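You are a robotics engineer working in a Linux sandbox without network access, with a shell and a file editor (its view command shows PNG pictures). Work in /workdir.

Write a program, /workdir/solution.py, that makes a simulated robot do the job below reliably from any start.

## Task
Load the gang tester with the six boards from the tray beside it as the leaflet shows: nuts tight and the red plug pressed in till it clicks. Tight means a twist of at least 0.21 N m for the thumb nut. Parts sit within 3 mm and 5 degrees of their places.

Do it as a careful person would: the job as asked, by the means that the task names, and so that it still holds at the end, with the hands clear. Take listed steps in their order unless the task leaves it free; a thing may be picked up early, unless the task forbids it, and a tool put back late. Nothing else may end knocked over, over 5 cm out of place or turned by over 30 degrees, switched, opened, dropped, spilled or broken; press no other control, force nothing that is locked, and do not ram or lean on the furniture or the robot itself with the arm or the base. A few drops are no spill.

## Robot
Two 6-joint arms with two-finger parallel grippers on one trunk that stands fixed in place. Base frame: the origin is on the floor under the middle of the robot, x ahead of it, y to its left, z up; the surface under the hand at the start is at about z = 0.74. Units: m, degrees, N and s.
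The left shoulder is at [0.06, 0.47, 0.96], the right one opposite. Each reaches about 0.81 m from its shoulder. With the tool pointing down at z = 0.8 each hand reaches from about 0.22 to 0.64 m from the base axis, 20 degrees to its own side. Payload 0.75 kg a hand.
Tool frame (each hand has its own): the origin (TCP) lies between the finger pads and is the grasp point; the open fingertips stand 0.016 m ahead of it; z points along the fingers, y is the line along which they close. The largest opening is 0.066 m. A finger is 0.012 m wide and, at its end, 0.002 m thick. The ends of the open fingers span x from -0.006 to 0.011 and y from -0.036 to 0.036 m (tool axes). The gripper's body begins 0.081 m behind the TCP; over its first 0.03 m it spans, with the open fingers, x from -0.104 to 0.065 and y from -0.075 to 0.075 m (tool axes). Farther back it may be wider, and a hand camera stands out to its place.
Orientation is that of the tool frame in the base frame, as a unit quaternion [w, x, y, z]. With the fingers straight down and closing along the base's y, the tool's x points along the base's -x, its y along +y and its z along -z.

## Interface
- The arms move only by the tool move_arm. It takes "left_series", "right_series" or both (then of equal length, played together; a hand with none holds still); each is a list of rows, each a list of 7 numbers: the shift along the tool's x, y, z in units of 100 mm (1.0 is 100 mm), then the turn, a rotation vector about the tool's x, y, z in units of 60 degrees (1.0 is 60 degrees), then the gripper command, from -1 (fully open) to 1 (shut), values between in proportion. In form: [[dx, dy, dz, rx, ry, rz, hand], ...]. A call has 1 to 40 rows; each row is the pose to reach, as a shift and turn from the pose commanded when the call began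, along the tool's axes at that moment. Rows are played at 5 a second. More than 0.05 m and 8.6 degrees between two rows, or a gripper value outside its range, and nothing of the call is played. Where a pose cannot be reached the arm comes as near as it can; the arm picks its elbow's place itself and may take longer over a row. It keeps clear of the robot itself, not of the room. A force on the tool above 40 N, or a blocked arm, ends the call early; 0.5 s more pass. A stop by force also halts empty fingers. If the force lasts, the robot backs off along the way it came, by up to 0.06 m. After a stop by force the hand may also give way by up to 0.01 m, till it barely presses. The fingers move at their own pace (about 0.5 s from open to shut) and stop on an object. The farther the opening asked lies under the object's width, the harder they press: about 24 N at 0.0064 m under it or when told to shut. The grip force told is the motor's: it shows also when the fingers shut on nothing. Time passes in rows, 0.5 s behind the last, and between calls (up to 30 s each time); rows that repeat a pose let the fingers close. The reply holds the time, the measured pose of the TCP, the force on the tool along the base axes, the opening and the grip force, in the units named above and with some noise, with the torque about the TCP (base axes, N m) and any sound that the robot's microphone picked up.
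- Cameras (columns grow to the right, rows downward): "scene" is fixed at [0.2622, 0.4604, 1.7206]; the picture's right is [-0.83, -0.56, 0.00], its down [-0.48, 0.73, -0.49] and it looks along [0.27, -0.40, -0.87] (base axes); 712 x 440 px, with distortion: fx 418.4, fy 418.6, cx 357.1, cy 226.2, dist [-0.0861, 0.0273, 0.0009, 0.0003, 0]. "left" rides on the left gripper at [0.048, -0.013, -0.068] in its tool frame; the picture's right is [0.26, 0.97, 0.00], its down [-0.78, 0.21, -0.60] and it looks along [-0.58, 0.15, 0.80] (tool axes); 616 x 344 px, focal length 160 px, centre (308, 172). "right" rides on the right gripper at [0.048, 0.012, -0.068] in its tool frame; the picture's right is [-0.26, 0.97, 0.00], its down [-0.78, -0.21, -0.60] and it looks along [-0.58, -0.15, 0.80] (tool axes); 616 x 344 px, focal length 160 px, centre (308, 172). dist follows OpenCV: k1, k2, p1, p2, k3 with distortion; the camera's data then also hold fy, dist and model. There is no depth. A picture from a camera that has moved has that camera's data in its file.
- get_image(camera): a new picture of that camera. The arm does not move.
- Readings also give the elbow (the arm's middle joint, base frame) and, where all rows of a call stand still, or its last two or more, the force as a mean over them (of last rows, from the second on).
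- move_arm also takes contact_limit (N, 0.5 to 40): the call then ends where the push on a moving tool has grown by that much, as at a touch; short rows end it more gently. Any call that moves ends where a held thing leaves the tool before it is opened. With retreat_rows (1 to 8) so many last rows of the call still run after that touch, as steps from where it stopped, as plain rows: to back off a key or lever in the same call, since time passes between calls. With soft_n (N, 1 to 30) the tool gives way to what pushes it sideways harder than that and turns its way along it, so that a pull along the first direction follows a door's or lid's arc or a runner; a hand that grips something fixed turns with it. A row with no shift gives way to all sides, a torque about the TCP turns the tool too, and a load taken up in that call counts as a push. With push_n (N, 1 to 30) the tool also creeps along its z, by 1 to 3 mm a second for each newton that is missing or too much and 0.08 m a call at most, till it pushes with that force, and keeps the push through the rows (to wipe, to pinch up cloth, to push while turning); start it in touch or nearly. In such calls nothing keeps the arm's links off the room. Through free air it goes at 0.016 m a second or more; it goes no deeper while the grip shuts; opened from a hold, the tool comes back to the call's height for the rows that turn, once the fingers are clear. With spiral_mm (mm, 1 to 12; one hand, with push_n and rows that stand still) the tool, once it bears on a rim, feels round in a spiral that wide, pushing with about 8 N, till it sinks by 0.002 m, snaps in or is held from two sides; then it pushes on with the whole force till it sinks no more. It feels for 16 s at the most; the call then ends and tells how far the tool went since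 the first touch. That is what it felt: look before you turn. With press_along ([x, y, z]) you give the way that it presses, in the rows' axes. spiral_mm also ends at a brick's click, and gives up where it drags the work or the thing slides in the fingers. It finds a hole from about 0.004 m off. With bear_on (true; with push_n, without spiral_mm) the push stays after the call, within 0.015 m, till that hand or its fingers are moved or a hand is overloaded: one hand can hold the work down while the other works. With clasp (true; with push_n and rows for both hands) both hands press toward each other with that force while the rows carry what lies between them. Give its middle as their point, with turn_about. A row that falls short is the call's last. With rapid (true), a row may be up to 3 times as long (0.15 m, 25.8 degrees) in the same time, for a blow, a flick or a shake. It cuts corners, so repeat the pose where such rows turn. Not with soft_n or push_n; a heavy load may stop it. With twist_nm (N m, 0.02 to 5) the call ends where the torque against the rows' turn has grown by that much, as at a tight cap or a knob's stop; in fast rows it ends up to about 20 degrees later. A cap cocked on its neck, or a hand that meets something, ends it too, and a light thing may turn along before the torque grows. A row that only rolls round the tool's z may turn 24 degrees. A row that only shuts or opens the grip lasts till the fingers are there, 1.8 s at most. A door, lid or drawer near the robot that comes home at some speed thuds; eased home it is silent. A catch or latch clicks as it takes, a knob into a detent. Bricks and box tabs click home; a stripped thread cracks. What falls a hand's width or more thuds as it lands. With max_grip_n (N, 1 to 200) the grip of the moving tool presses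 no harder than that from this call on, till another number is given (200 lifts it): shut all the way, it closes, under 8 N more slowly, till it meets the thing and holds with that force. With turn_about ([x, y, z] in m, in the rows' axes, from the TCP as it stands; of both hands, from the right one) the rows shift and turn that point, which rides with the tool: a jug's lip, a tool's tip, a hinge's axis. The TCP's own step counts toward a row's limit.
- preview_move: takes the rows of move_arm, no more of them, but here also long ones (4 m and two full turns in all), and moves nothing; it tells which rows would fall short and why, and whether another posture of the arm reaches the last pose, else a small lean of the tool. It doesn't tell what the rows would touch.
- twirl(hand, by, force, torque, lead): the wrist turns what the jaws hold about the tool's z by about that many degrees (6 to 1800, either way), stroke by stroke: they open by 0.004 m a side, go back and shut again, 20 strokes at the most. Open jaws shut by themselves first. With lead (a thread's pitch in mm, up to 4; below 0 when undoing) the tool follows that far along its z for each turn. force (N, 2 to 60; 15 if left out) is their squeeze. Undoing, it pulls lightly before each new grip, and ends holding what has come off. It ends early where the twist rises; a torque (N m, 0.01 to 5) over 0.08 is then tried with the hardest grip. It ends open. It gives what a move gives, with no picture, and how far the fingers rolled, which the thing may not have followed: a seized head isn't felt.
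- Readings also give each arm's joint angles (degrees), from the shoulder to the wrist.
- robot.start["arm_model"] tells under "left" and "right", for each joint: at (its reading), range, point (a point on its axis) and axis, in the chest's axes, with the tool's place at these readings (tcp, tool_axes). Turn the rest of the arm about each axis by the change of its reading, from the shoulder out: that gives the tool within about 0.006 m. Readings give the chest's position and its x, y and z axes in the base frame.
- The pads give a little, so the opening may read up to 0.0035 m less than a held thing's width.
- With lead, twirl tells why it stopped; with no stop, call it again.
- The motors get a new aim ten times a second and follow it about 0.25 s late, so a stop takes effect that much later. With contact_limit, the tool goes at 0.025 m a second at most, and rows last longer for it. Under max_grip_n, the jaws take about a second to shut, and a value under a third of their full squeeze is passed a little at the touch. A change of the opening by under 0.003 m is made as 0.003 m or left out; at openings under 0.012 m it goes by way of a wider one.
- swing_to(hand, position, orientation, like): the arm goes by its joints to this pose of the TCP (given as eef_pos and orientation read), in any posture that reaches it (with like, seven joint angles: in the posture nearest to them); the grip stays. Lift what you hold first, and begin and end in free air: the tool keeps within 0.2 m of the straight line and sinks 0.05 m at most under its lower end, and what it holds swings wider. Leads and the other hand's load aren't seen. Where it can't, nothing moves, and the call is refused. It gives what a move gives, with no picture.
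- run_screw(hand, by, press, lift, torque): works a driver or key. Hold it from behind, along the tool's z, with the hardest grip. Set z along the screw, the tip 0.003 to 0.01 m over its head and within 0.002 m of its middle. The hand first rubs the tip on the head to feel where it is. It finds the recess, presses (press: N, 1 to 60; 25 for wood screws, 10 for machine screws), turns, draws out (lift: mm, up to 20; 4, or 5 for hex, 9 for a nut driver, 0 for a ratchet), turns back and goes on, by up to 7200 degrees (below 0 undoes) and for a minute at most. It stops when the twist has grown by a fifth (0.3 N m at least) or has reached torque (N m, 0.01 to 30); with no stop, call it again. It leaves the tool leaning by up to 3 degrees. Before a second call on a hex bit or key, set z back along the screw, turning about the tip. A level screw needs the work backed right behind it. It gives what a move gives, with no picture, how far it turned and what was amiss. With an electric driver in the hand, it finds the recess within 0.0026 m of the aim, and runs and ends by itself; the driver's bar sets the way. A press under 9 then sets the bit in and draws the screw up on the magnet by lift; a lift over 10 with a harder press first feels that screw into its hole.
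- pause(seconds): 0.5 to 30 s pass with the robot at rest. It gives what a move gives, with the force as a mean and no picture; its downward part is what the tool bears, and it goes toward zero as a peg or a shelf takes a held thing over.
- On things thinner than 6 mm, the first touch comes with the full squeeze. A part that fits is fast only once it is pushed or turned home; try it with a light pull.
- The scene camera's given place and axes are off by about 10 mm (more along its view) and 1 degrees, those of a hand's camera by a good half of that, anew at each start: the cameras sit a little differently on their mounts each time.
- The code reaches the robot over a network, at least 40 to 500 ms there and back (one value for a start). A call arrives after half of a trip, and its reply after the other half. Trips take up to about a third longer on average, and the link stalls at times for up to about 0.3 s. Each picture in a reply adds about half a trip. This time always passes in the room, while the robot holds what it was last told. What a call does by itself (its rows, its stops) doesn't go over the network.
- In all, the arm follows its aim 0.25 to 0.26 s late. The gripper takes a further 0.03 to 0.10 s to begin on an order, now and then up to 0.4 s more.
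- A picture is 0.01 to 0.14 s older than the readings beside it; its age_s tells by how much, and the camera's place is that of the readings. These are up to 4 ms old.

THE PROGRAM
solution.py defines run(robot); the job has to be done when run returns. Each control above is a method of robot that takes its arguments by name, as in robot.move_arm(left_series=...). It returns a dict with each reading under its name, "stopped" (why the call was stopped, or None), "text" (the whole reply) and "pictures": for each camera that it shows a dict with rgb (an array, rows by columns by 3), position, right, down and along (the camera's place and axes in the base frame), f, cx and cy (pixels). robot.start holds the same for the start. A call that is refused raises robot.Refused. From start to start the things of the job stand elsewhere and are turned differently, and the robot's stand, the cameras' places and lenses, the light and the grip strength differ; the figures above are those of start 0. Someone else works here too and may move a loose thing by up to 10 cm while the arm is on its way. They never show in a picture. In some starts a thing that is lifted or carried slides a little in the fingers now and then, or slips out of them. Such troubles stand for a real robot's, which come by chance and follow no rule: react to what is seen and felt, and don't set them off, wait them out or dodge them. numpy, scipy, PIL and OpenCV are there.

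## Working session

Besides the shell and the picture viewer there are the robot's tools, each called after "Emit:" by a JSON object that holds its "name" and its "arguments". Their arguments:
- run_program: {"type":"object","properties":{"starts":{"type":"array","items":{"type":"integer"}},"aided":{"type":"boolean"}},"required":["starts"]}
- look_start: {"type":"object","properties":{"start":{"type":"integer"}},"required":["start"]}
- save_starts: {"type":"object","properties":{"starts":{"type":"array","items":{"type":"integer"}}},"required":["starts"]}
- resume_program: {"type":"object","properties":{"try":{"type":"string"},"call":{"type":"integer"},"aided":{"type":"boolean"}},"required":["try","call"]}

Start 0 reads:
t: 0.0
left_eef_pos: [0.3748, 0.1837, 1.0196]
left_orientation: [-0.006, 0.003, 1.0, 0.005]
left_ft_force: [0.2, 0.3, -0.1]
left_torque: [0.02, -0.02, -0.02]
left_finger_gap: 0.0659
left_grasp_force: 0.1
left_joint angles: [42.3, 13.8, 0.0, 79.7, 0.0, 87.5, 41.9]
left_elbow: [0.1559, 0.3831, 1.2371]
right_eef_pos: [0.2784, -0.0753, 1.0521]
right_orientation: [-0.004, -0.003, 1.0, -0.007]
right_ft_force: [-0.3, -0.6, 0.3]
right_torque: [0.01, -0.01, -0.01]
right_finger_gap: 0.0659
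right_grasp_force: 0.0
right_joint angles: [61.0, 19.3, 0.0, 65.3, 0.1, 96.3, 60.7]
right_elbow: [0.1351, -0.3341, 1.223]
chest position: [0.0001, -0.0001, 0.9601]
chest axes: [[1.0, 0.0, 0.0], [0.0, 1.0, 0.0], [0.0, 0.0, 1.0]]
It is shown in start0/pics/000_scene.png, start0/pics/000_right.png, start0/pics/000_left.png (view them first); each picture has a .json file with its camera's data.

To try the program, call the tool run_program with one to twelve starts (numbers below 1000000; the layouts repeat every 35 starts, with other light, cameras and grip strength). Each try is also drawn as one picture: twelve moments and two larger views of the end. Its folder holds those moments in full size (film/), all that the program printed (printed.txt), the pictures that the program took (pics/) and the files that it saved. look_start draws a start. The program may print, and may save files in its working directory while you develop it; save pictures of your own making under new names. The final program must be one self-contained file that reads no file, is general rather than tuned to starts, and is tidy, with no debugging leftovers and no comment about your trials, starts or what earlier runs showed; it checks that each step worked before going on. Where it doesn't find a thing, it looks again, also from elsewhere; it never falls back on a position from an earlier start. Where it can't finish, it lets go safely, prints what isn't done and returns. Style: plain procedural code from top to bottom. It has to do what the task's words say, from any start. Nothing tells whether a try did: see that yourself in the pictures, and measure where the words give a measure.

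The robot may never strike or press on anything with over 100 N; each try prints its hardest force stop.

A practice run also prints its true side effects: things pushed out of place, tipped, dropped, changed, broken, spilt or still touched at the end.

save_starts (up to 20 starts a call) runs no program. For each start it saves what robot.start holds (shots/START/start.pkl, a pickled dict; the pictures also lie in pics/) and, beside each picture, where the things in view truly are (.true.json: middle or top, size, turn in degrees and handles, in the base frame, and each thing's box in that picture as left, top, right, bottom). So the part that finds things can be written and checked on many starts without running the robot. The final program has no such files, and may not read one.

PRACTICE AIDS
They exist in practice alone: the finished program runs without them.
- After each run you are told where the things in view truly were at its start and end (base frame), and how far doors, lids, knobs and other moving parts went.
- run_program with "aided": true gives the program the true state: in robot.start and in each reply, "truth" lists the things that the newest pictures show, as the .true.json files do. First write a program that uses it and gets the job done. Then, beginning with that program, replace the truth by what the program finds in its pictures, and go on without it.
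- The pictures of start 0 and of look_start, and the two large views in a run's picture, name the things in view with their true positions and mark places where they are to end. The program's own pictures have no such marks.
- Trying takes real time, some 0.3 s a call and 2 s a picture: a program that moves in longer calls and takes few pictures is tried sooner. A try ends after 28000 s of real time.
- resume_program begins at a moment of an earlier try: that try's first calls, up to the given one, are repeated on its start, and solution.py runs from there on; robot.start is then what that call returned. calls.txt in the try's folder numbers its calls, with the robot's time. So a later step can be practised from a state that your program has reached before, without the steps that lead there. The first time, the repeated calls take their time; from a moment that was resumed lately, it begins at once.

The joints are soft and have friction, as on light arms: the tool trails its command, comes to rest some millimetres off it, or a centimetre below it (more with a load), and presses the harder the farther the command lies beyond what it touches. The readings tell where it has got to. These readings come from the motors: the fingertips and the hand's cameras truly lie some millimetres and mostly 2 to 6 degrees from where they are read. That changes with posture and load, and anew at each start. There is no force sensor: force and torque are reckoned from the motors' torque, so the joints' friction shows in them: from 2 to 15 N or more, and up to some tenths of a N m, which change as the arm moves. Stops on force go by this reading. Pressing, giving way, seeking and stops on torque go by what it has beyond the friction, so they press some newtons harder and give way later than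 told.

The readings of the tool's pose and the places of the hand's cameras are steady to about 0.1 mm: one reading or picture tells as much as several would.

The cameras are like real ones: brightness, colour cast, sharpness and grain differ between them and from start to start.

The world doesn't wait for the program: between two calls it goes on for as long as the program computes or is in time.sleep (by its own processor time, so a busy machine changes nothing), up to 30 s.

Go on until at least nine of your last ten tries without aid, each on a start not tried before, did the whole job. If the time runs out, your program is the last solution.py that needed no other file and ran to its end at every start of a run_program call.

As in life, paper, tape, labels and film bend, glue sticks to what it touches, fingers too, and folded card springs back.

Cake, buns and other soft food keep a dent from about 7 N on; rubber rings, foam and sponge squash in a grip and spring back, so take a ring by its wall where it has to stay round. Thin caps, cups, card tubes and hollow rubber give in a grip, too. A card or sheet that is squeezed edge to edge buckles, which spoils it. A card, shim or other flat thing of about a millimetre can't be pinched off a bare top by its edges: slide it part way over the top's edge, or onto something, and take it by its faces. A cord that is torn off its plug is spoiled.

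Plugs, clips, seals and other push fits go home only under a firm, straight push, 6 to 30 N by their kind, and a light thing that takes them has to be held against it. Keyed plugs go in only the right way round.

```bash
cd /workdir; ls -laR . | head -50; for f in start0/pics/*.json; do echo $f; cat $f; echo; done; nproc; free -g; python3 -c "import numpy, scipy, cv2, PIL; print(numpy.__version__, scipy.__version__, cv2.__version__, PIL.__version__)"; python3 --version
```

```text
.:
total 16
drwxr-xr-x  4 agent agent 4096 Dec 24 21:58 .
drwxr-xr-x 22 root  root  4096 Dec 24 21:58 ..
drwxr-xr-x  2 agent agent 4096 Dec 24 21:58 pics
drwxr-xr-x  3 agent agent 4096 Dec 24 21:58 start0

./pics:
total 8
drwxr-xr-x 2 agent agent 4096 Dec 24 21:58 .
drwxr-xr-x 4 agent agent 4096 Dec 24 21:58 ..

./start0:
total 12
drwxr-xr-x 3 agent agent 4096 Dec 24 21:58 .
drwxr-xr-x 4 agent agent 4096 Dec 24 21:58 ..
drwxr-xr-x 2 agent agent 4096 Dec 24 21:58 pics

./start0/pics:
total 1064
drwxr-xr-x 2 agent agent   4096 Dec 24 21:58 .
drwxr-xr-x 3 agent agent   4096 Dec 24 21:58 ..
-rw-r--r-- 1 agent agent    197 Jan  1  1970 000_left.json
-rw-r--r-- 1 agent agent 299252 Jan  1  1970 000_left.png
-rw-r--r-- 1 agent agent    200 Jan  1  1970 000_right.json
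-rw-r--r-- 1 agent agent 300944 Jan  1  1970 000_right.png
-rw-r--r-- 1 agent agent    277 Jan  1  1970 000_scene.json
-rw-r--r-- 1 agent agent 462104 Jan  1  1970 000_scene.png
start0/pics/000_left.json
{"position": [0.3279, 0.171, 1.0874], "right": [-0.2513, 0.9678, 0.0134], "down": [0.7835, 0.1953, 0.5899], "along": [0.5682, 0.1588, -0.8074], "f": 159.5, "cx": 308.0, "cy": 172.0, "age_s": 0.031}
start0/pics/000_right.json
{"position": [0.2306, -0.0627, 1.1196], "right": [0.251, 0.9679, -0.0148], "down": [0.7813, -0.1936, 0.5933], "along": [0.5714, -0.1605, -0.8049], "f": 159.5, "cx": 308.0, "cy": 172.0, "age_s": 0.025}
start0/pics/000_scene.json
{"position": [0.2622, 0.4604, 1.7206], "right": [-0.8318, -0.5551, 0.0], "down": [-0.4849, 0.7265, -0.4868], "along": [0.2703, -0.4049, -0.8735], "f": 418.4, "cx": 357.1, "cy": 226.2, "fy": 418.6, "dist": [-0.0861, 0.0273, 0.0009, 0.0003, 0], "model": "radial", "age_s": 0.029}
2
               total        used        free      shared  buff/cache   available
Mem:               3           0           3           0           0           3
Swap:              0           0           0
2.3.5 1.16.1 4.12.0 12.3.0
Python 3.13.15
```

View /workdir/start0/pics/000_scene.png

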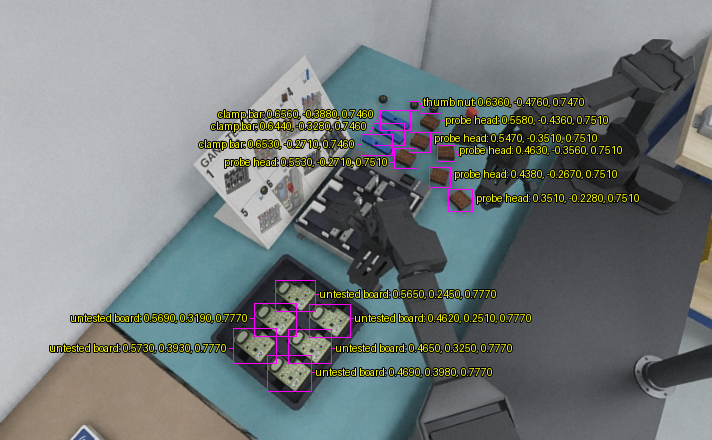

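View /workdir/start0/pics/000_right.png

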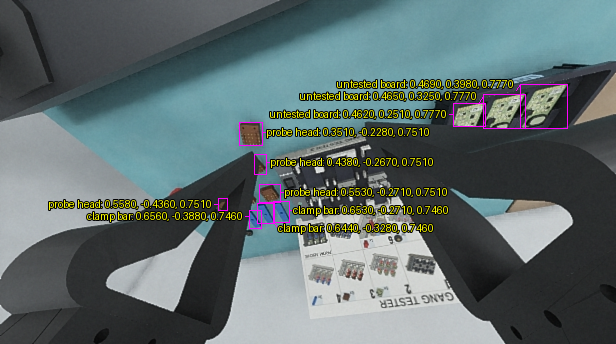

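View /workdir/start0/pics/000_left.png

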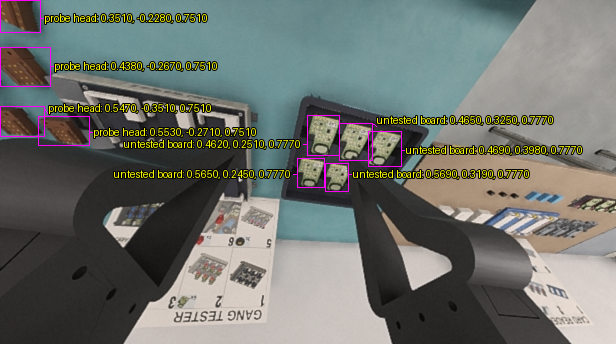

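Emit:
{"name": "save_starts", "arguments": {"starts": [0,1,2,3,4,5,6,7,8,9,10,11,12,13,14,15,16,17,18,19]}}

```text
shots/0: start.pkl, pics/000_scene.true.json, pics/000_right.true.json, pics/000_left.true.json
shots/1: start.pkl, pics/000_scene.true.json, pics/000_right.true.json, pics/000_left.true.json
shots/2: start.pkl, pics/000_scene.true.json, pics/000_right.true.json, pics/000_left.true.json
shots/3: start.pkl, pics/000_scene.true.json, pics/000_right.true.json, pics/000_left.true.json
shots/4: start.pkl, pics/000_scene.true.json, pics/000_right.true.json, pics/000_left.true.json
shots/5: start.pkl, pics/000_scene.true.json, pics/000_right.true.json, pics/000_left.true.json
shots/6: start.pkl, pics/000_scene.true.json, pics/000_right.true.json, pics/000_left.true.json
shots/7: start.pkl, pics/000_scene.true.json, pics/000_right.true.json, pics/000_left.true.json
shots/8: start.pkl, pics/000_scene.true.json, pics/000_right.true.json, pics/000_left.true.json
shots/9: start.pkl, pics/000_scene.true.json, pics/000_right.true.json, pics/000_left.true.json
shots/10: start.pkl, pics/000_scene.true.json, pics/000_right.true.json, pics/000_left.true.json
shots/11: start.pkl, pics/000_scene.true.json, pics/000_right.true.json, pics/000_left.true.json
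shots/12: start.pkl, pics/000_scene.true.json, pics/000_right.true.json, pics/000_left.true.json
shots/13: start.pkl, pics/000_scene.true.json, pics/000_right.true.json, pics/000_left.true.json
shots/14: start.pkl, pics/000_scene.true.json, pics/000_right.true.json, pics/000_left.true.json
shots/15: start.pkl, pics/000_scene.true.json, pics/000_right.true.json, pics/000_left.true.json
shots/16: start.pkl, pics/000_scene.true.json, pics/000_right.true.json, pics/000_left.true.json
shots/17: start.pkl, pics/000_scene.true.json, pics/000_right.true.json, pics/000_left.true.json
shots/18: start.pkl, pics/000_scene.true.json, pics/000_right.true.json, pics/000_left.true.json
shots/19: start.pkl, pics/000_scene.true.json, pics/000_right.true.json, pics/000_left.true.json
```

```bash
cd /workdir; ls -R shots/0; cat shots/0/pics/000_scene.true.json; echo; cat shots/0/pics/000_left.true.json; echo; python3 -c "
import pickle
d=pickle.load(open('shots/0/start.pkl','rb'))
for k,v in d.items():
    if k=='pictures':
        for c,p in v.items(): print(c,{kk:(vv if kk!='rgb' else vv.shape) for kk,vv in p.items()})
    else: print(k,':',v)
"
```

```text
shots/0:
pics
start.pkl

shots/0/pics:
000_left.json
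000_left.png
000_left.true.json
000_right.json
000_right.png
000_right.true.json
000_scene.json
000_scene.png
000_scene.true.json
{"time_s": 0.0, "things": [{"name": "untested board", "centre": [0.573, 0.393, 0.777], "size": [0.056, 0.084, 0.01], "yaw": -93.0, "tilt": 0, "foot_top_z": [0.772, 0.782], "box": [233, 328, 276, 363]}, {"name": "probe head", "centre": [0.438, -0.267, 0.751], "size": [0.044, 0.05, 0.023], "yaw": -77.0, "tilt": 0, "foot_top_z": [0.74, 0.763], "box": [429, 167, 450, 187]}, {"name": "untested board", "centre": [0.569, 0.319, 0.777], "size": [0.056, 0.084, 0.01], "yaw": -93.0, "tilt": 0, "foot_top_z": [0.772, 0.782], "box": [254, 303, 296, 336]}, {"name": "probe head", "centre": [0.351, -0.228, 0.751], "size": [0.044, 0.05, 0.023], "yaw": -109.0, "tilt": 0, "foot_top_z": [0.74, 0.763], "box": [448, 189, 472, 211]}, {"name": "untested board", "centre": [0.565, 0.245, 0.777], "size": [0.056, 0.084, 0.01], "yaw": -93.0, "tilt": 0, "foot_top_z": [0.772, 0.782], "box": [275, 280, 315, 311]}, {"name": "probe head", "centre": [0.463, -0.356, 0.751], "size": [0.044, 0.05, 0.023], "yaw": -58.0, "tilt": 0, "foot_top_z": [0.74, 0.763], "box": [437, 145, 455, 161]}, {"name": "untested board", "centre": [0.469, 0.398, 0.777], "size": [0.056, 0.084, 0.01], "yaw": -93.0, "tilt": 0, "foot_top_z": [0.772, 0.782], "box": [267, 355, 311, 391]}, {"name": "probe head", "centre": [0.553, -0.271, 0.751], "size": [0.044, 0.05, 0.023], "yaw": -86.0, "tilt": 0, "foot_top_z": [0.74, 0.763], "box": [394, 148, 417, 168]}, {"name": "untested board", "centre": [0.465, 0.325, 0.777], "size": [0.056, 0.084, 0.01], "yaw": -93.0, "tilt": 0, "foot_top_z": [0.772, 0.782], "box": [288, 329, 331, 363]}, {"name": "probe head", "centre": [0.547, -0.351, 0.751], "size": [0.044, 0.05, 0.023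], "yaw": -85.0, "tilt": 0, "foot_top_z": [0.74, 0.763], "box": [409, 132, 430, 152]}, {"name": "untested board", "centre": [0.462, 0.251, 0.777], "size": [0.056, 0.084, 0.01], "yaw": -93.0, "tilt": 0, "foot_top_z": [0.772, 0.782], "box": [309, 304, 350, 337]}, {"name": "probe head", "centre": [0.558, -0.436, 0.751], "size": [0.044, 0.05, 0.023], "yaw": -94.0, "tilt": 0, "foot_top_z": [0.74, 0.763], "box": [419, 113, 441, 132]}, {"name": "clamp bar", "centre": [0.653, -0.271, 0.746], "size": [0.024, 0.1, 0.012], "yaw": -92.0, "tilt": 0, "foot_top_z": [0.74, 0.752], "box": [361, 134, 392, 155]}, {"name": "clamp bar", "centre": [0.644, -0.328, 0.746], "size": [0.024, 0.1, 0.012], "yaw": -95.0, "tilt": 0, "foot_top_z": [0.74, 0.752], "box": [373, 123, 404, 145]}, {"name": "clamp bar", "centre": [0.656, -0.388, 0.746], "size": [0.024, 0.1, 0.012], "yaw": -92.0, "tilt": 0, "foot_top_z": [0.74, 0.752], "box": [380, 110, 410, 130]}, {"name": "thumb nut", "centre": [0.636, -0.476, 0.747], "size": [0.03, 0.03, 0.015], "yaw": -94.0, "tilt": 0, "foot_top_z": [0.74, 0.755], "box": [409, 101, 419, 110]}]}
{"time_s": 0.0, "things": [{"name": "untested board", "centre": [0.573, 0.393, 0.777], "size": [0.056, 0.084, 0.01], "yaw": -93.0, "tilt": 0, "foot_top_z": [0.772, 0.782]}, {"name": "probe head", "centre": [0.438, -0.267, 0.751], "size": [0.044, 0.05, 0.023], "yaw": -77.0, "tilt": 0, "foot_top_z": [0.74, 0.763], "box": [0, 47, 50, 86]}, {"name": "untested board", "centre": [0.569, 0.319, 0.777], "size": [0.056, 0.084, 0.01], "yaw": -93.0, "tilt": 0, "foot_top_z": [0.772, 0.782], "box": [325, 163, 348, 191]}, {"name": "probe head", "centre": [0.351, -0.228, 0.751], "size": [0.044, 0.05, 0.023], "yaw": -109.0, "tilt": 0, "foot_top_z": [0.74, 0.763], "box": [0, 0, 40, 32]}, {"name": "untested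 board", "centre": [0.565, 0.245, 0.777], "size": [0.056, 0.084, 0.01], "yaw": -93.0, "tilt": 0, "foot_top_z": [0.772, 0.782], "box": [297, 158, 324, 187]}, {"name": "probe head", "centre": [0.463, -0.356, 0.751], "size": [0.044, 0.05, 0.023], "yaw": -58.0, "tilt": 0, "foot_top_z": [0.74, 0.763]}, {"name": "untested board", "centre": [0.469, 0.398, 0.777], "size": [0.056, 0.084, 0.01], "yaw": -93.0, "tilt": 0, "foot_top_z": [0.772, 0.782], "box": [368, 131, 401, 166]}, {"name": "probe head", "centre": [0.553, -0.271, 0.751], "size": [0.044, 0.05, 0.023], "yaw": -86.0, "tilt": 0, "foot_top_z": [0.74, 0.763], "box": [38, 116, 89, 145]}, {"name": "untested board", "centre": [0.465, 0.325, 0.777], "size": [0.056, 0.084, 0.01], "yaw": -93.0, "tilt": 0, "foot_top_z": [0.772, 0.782], "box": [339, 123, 372, 160]}, {"name": "probe head", "centre": [0.547, -0.351, 0.751], "size": [0.044, 0.05, 0.023], "yaw": -85.0, "tilt": 0, "foot_top_z": [0.74, 0.763], "box": [0, 106, 44, 136]}, {"name": "untested board", "centre": [0.462, 0.251, 0.777], "size": [0.056, 0.084, 0.01], "yaw": -93.0, "tilt": 0, "foot_top_z": [0.772, 0.782], "box": [307, 115, 339, 155]}, {"name": "probe head", "centre": [0.558, -0.436, 0.751], "size": [0.044, 0.05, 0.023], "yaw": -94.0, "tilt": 0, "foot_top_z": [0.74, 0.763]}, {"name": "clamp bar", "centre": [0.653, -0.271, 0.746], "size": [0.024, 0.1, 0.012], "yaw": -92.0, "tilt": 0, "foot_top_z": [0.74, 0.752]}, {"name": "clamp bar", "centre": [0.644, -0.328, 0.746], "size": [0.024, 0.1, 0.012], "yaw": -95.0, "tilt": 0, "foot_top_z": [0.74, 0.752]}, {"name": "clamp bar", "centre": [0.656, -0.388, 0.746], "size": [0.024, 0.1, 0.012], "yaw": -92.0, "tilt": 0, "foot_top_z": [0.74, 0.752]}, {"name": "thumb nut", "centre": [0.636, -0.476, 0.747], "size": [0.03, 0.03, 0.015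], "yaw": -94.0, "tilt": 0, "foot_top_z": [0.74, 0.755]}]}
stopped : None
text : t: 0.0
left_eef_pos: [0.3748, 0.1837, 1.0196]
left_orientation: [-0.006, 0.003, 1.0, 0.005]
left_ft_force: [0.2, 0.3, -0.1]
left_torque: [0.02, -0.02, -0.02]
left_finger_gap: 0.0659
left_grasp_force: 0.1
left_joint angles: [42.3, 13.8, 0.0, 79.7, 0.0, 87.5, 41.9]
left_elbow: [0.1559, 0.3831, 1.2371]
right_eef_pos: [0.2784, -0.0753, 1.0521]
right_orientation: [-0.004, -0.003, 1.0, -0.007]
right_ft_force: [-0.3, -0.6, 0.3]
right_torque: [0.01, -0.01, -0.01]
right_finger_gap: 0.0659
right_grasp_force: 0.0
right_joint angles: [61.0, 19.3, 0.0, 65.3, 0.1, 96.3, 60.7]
right_elbow: [0.1351, -0.3341, 1.223]
chest position: [0.0001, -0.0001, 0.9601]
chest axes: [[1.0, 0.0, 0.0], [0.0, 1.0, 0.0], [0.0, 0.0, 1.0]]
t : 0.0
left_eef_pos : [0.3748, 0.1837, 1.0196]
left_orientation : [-0.006, 0.003, 1.0, 0.005]
left_ft_force : [0.2, 0.3, -0.1]
left_torque : [0.02, -0.02, -0.02]
left_finger_gap : 0.0659
left_grasp_force : 0.1
left_joint angles : [42.3, 13.8, 0.0, 79.7, 0.0, 87.5, 41.9]
left_elbow : [0.1559, 0.3831, 1.2371]
right_eef_pos : [0.2784, -0.0753, 1.0521]
right_orientation : [-0.004, -0.003, 1.0, -0.007]
right_ft_force : [-0.3, -0.6, 0.3]
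right_torque : [0.01, -0.01, -0.01]
right_finger_gap : 0.0659
right_grasp_force : 0.0
right_joint angles : [61.0, 19.3, 0.0, 65.3, 0.1, 96.3, 60.7]
right_elbow : [0.1351, -0.3341, 1.223]
chest position : [0.0001, -0.0001, 0.9601]
chest axes : [[1.0, 0.0, 0.0], [0.0, 1.0, 0.0], [0.0, 0.0, 1.0]]
scene {'position': array([0.2622, 0.4604, 1.7206]), 'right': array([-0.8318, -0.5551,  0.    ]), 'down': array([-0.4849,  0.7265, -0.4868]), 'along': array([ 0.2703, -0.4049, -0.8735]), 'f': 418.4, 'cx': 357.1, 'cy': 226.2, 'fy': 418.6, 'dist': array([-0.0861,  0.0273,  0.0009,  0.0003,  0.    ]), 'model': 'radial', 'age_s': 0.029, 'rgb': (440, 712, 3)}
right {'position': array([ 0.2306, -0.0627,  1.1196]), 'right': array([ 0.251 ,  0.9679, -0.0148]), 'down': array([ 0.7813, -0.1936,  0.5933]), 'along': array([ 0.5714, -0.1605, -0.8049]), 'f': 159.5, 'cx': 308.0, 'cy': 172.0, 'age_s': 0.025, 'rgb': (344, 616, 3)}
left {'position': array([0.3279, 0.171 , 1.0874]), 'right': array([-0.2513,  0.9678,  0.0134]), 'down': array([0.7835, 0.1953, 0.5899]), 'along': array([ 0.5682,  0.1588, -0.8074]), 'f': 159.5, 'cx': 308.0, 'cy': 172.0, 'age_s': 0.031, 'rgb': (344, 616, 3)}
arm_model : {'left': {'at': [42.27, 13.76, 0.01, 79.68, 0.05, 87.52, 41.95], 'range': [[-175.0, 175.0], [-104.0, 70.0], [0.0, 0.0], [2.0, 178.0], [-175.0, 175.0], [-105.0, 126.0], [-175.0, 175.0]], 'point': [[0.06, 0.47, -0.048], [0.06, 0.47, 0.0], [0.06, 0.47, 0.0], [0.1556, 0.3831, 0.2772], [0.3033, 0.2488, 0.2652], [0.3772, 0.1817, 0.2592], [0.3758, 0.1828, 0.1545]], 'axis': [[0.0, 0.0, -1.0], [0.6726, 0.74, 0.0], [0.0, 0.0, 0.0], [0.6726, 0.74, 0.0], [-0.7386, 0.6714, 0.0601], [0.6726, 0.74, -0.0008], [0.013, -0.0107, 0.9999]], 'slides': [False, False, False, False, False, False, False], 'tcp': [0.3747, 0.1838, 0.0595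], 'tool_axes': [[-0.9999, 0.0047, 0.0122], [0.0048, 0.9999, 0.0107], [-0.0122, 0.0107, -0.9999]]}, 'right': {'at': [61.04, 19.32, 0.0, 65.26, 0.07, 96.33, 60.73], 'range': [[-175.0, 175.0], [-104.0, 70.0], [0.0, 0.0], [2.0, 178.0], [-175.0, 175.0], [-105.0, 126.0], [-175.0, 175.0]], 'point': [[0.06, -0.47, -0.0481], [0.06, -0.47, 0.0], [0.06, -0.47, 0.0], [0.1353, -0.334, 0.2634], [0.2317, -0.1598, 0.2823], [0.2799, -0.0727, 0.2918], [0.279, -0.0741, 0.187]], 'axis': [[0.0, 0.0, 1.0], [-0.8749, 0.4842, 0.0], [0.0, 0.0, 0.0], [-0.8749, 0.4842, 0.0], [0.4821, 0.871, 0.0945], [-0.875, 0.4841, 0.0012], [-0.0087, -0.0132, -0.9999]], 'slides': [False, False, False, False, False, False, False], 'tcp': [0.2782, -0.0753, 0.0921], 'tool_axes': [[-1.0, -0.0047, 0.008], [-0.0048, 0.9999, -0.0132], [-0.0079, -0.0132, -0.9999]]}}
```

View /workdir/shots/0/pics/000_scene.png

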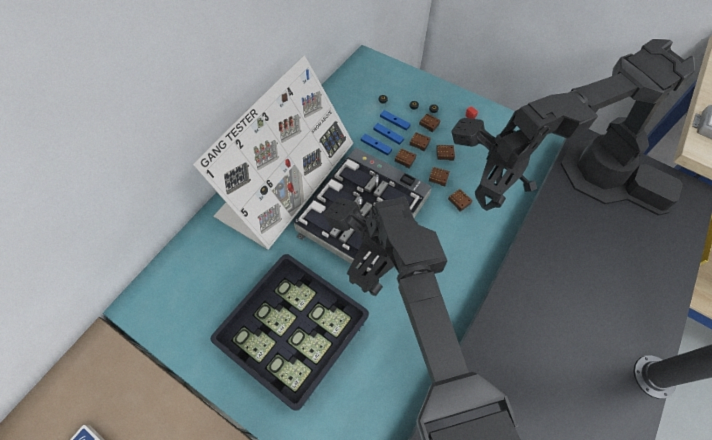

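```bash
cd /workdir; mkdir -p v; python3 -c "
from PIL import Image
im=Image.open('shots/0/pics/000_scene.png').crop((180,40,500,300)).resize((1600,1300),Image.LANCZOS); im.save('v/a.png')
W=Image.new('RGB',(712*3,440*4))
for i in range(12):
    W.paste(Image.open(f'shots/{i}/pics/000_scene.png'),((i%3)*712,(i//3)*440))
W.save('v/b.png')
"
```

```text
(no output)
```

View /workdir/v/a.png

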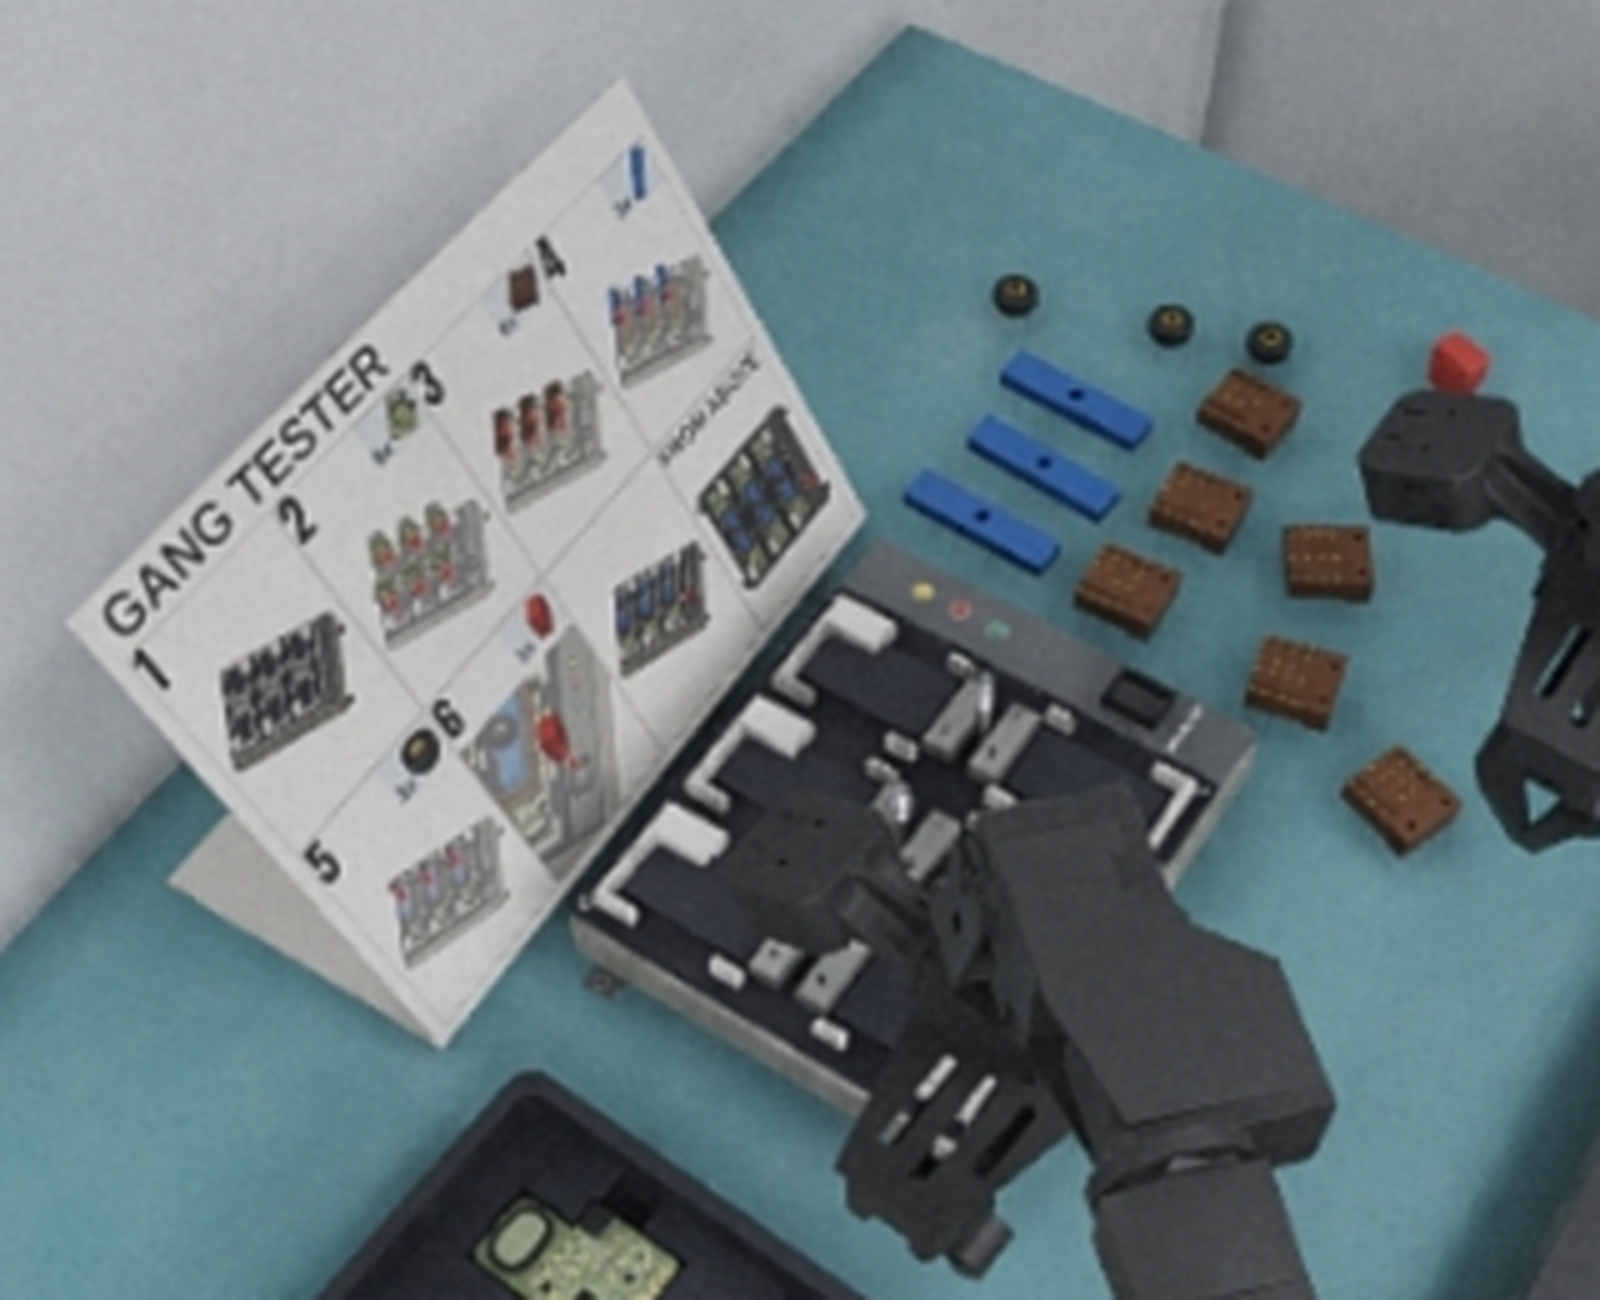

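View /workdir/v/b.png

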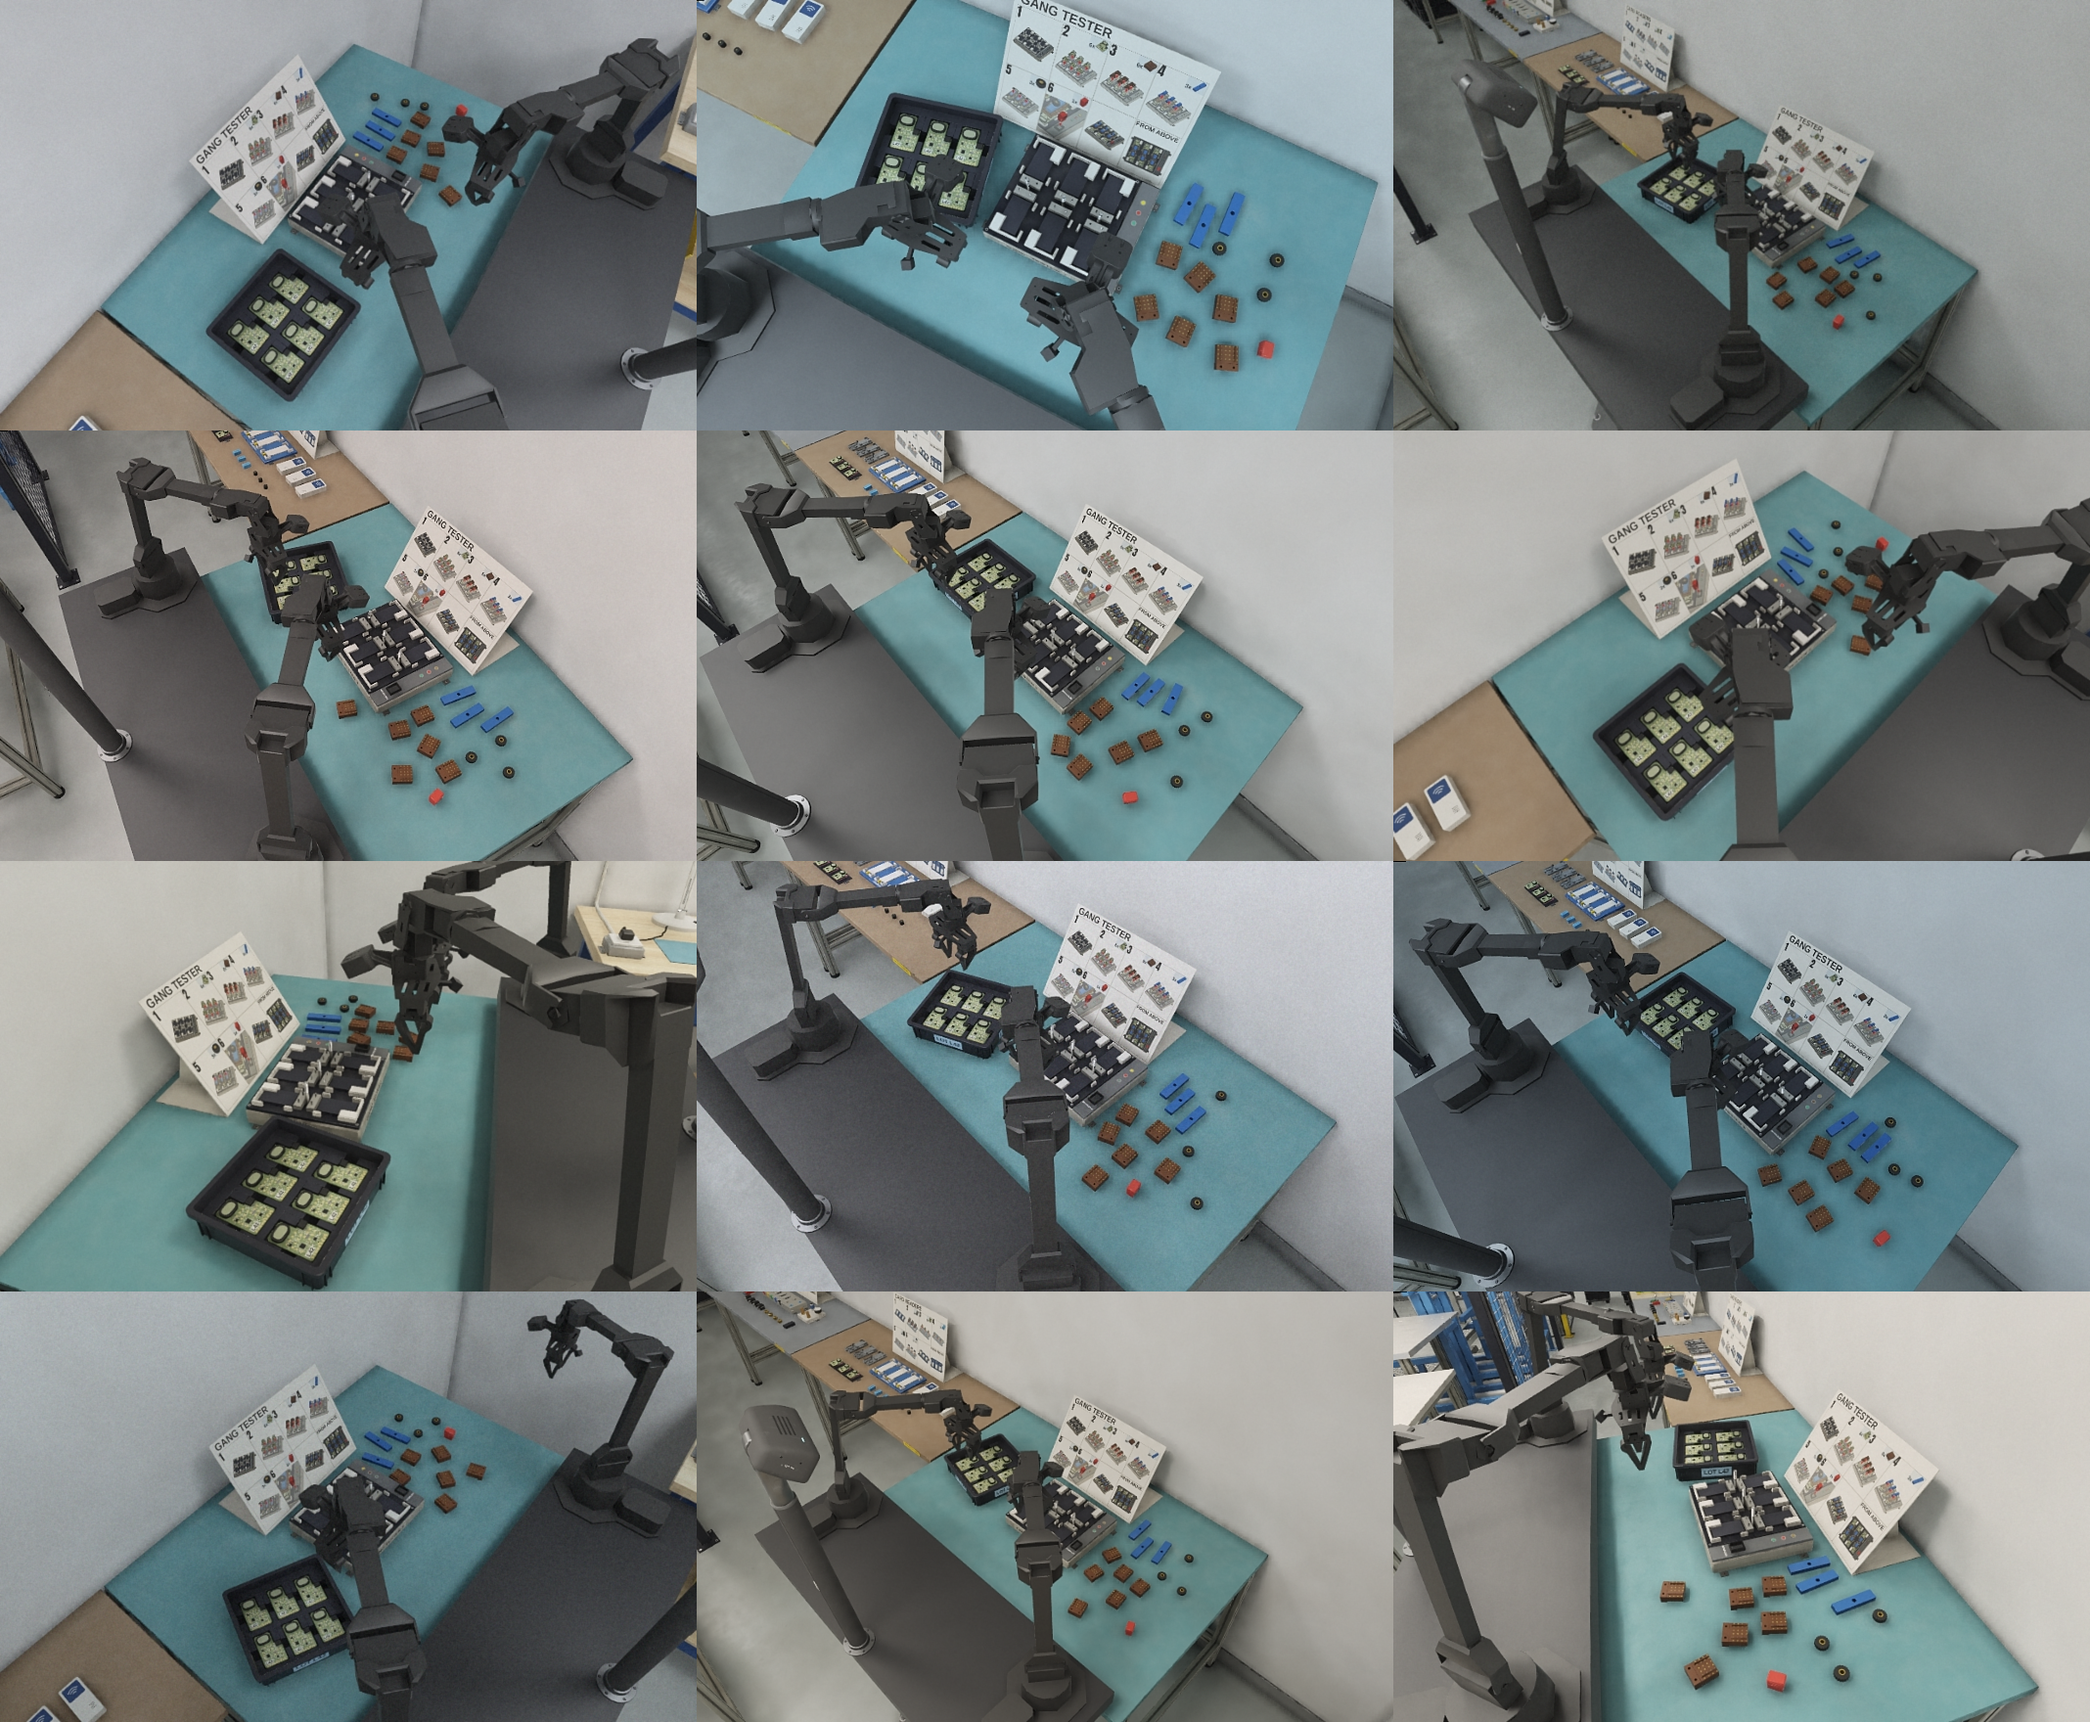

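Emit:
{"name": "look_start", "arguments": {"start": 1}}

```text
t: 0.0
left_eef_pos: [0.3343, 0.1112, 0.9947]
left_orientation: [-0.005, 0.002, 1.0, 0.006]
left_ft_force: [0.6, 0.8, -0.4]
left_torque: [-0.01, -0.02, 0.02]
left_finger_gap: 0.0659
left_grasp_force: 0.0
left_joint angles: [52.6, 19.5, 0.0, 75.9, 0.1, 85.5, 52.3]
left_elbow: [0.155, 0.3459, 1.2231]
right_eef_pos: [0.3167, -0.1568, 1.0661]
right_orientation: [-0.004, -0.003, 1.0, -0.004]
right_ft_force: [-1.2, 0.3, -0.1]
right_torque: [0.0, -0.03, 0.0]
right_finger_gap: 0.0659
right_grasp_force: 0.1
right_joint angles: [50.7, 9.5, 0.0, 76.7, 0.0, 94.5, 50.4]
right_elbow: [0.1287, -0.3861, 1.2461]
chest position: [-0.0, 0.0002, 0.96]
chest axes: [[1.0, 0.0, 0.0], [0.0, 1.0, 0.0], [0.0, 0.0, 1.0]]
pictures: runs/002_start1/pics/000_scene.png, runs/002_start1/pics/000_right.png, runs/002_start1/pics/000_left.png
```

Emit:
{"name": "save_starts", "arguments": {"starts": [20,21,22,23,24]}}

```text
shots/20: start.pkl, pics/000_scene.true.json, pics/000_right.true.json, pics/000_left.true.json
shots/21: start.pkl, pics/000_scene.true.json, pics/000_right.true.json, pics/000_left.true.json
shots/22: start.pkl, pics/000_scene.true.json, pics/000_right.true.json, pics/000_left.true.json
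shots/23: start.pkl, pics/000_scene.true.json, pics/000_right.true.json, pics/000_left.true.json
shots/24: start.pkl, pics/000_scene.true.json, pics/000_right.true.json, pics/000_left.true.json
```

```bash
cd /workdir; python3 -c "
import json,pickle
for i in range(20):
    T={}
    for c in ['scene','left','right']:
        for t in json.load(open(f'shots/{i}/pics/000_{c}.true.json'))['things']:
            T[(t['name'],tuple(t['centre']))]=t
    d=pickle.load(open(f'shots/{i}/start.pkl','rb'))
    print(i,d['left_eef_pos'],d['right_eef_pos'],d['chest position'], d['scene']['position'],d['scene']['f'],d['left']['f'],d['right']['f'])
    names=sorted(set(k[0] for k in T))
    for n in names:
        print('   ',n,[t['size'] for k,t in T.items() if k[0]==n][0],[(*t['centre'],t['yaw']) for k,t in T.items() if k[0]==n])
"
```

```text
Traceback (most recent call last):
  File "<string>", line 9, in <module>
    print(i,d['left_eef_pos'],d['right_eef_pos'],d['chest position'], d['scene']['position'],d['scene']['f'],d['left']['f'],d['right']['f'])
                                                                      ~^^^^^^^^^
KeyError: 'scene'
```

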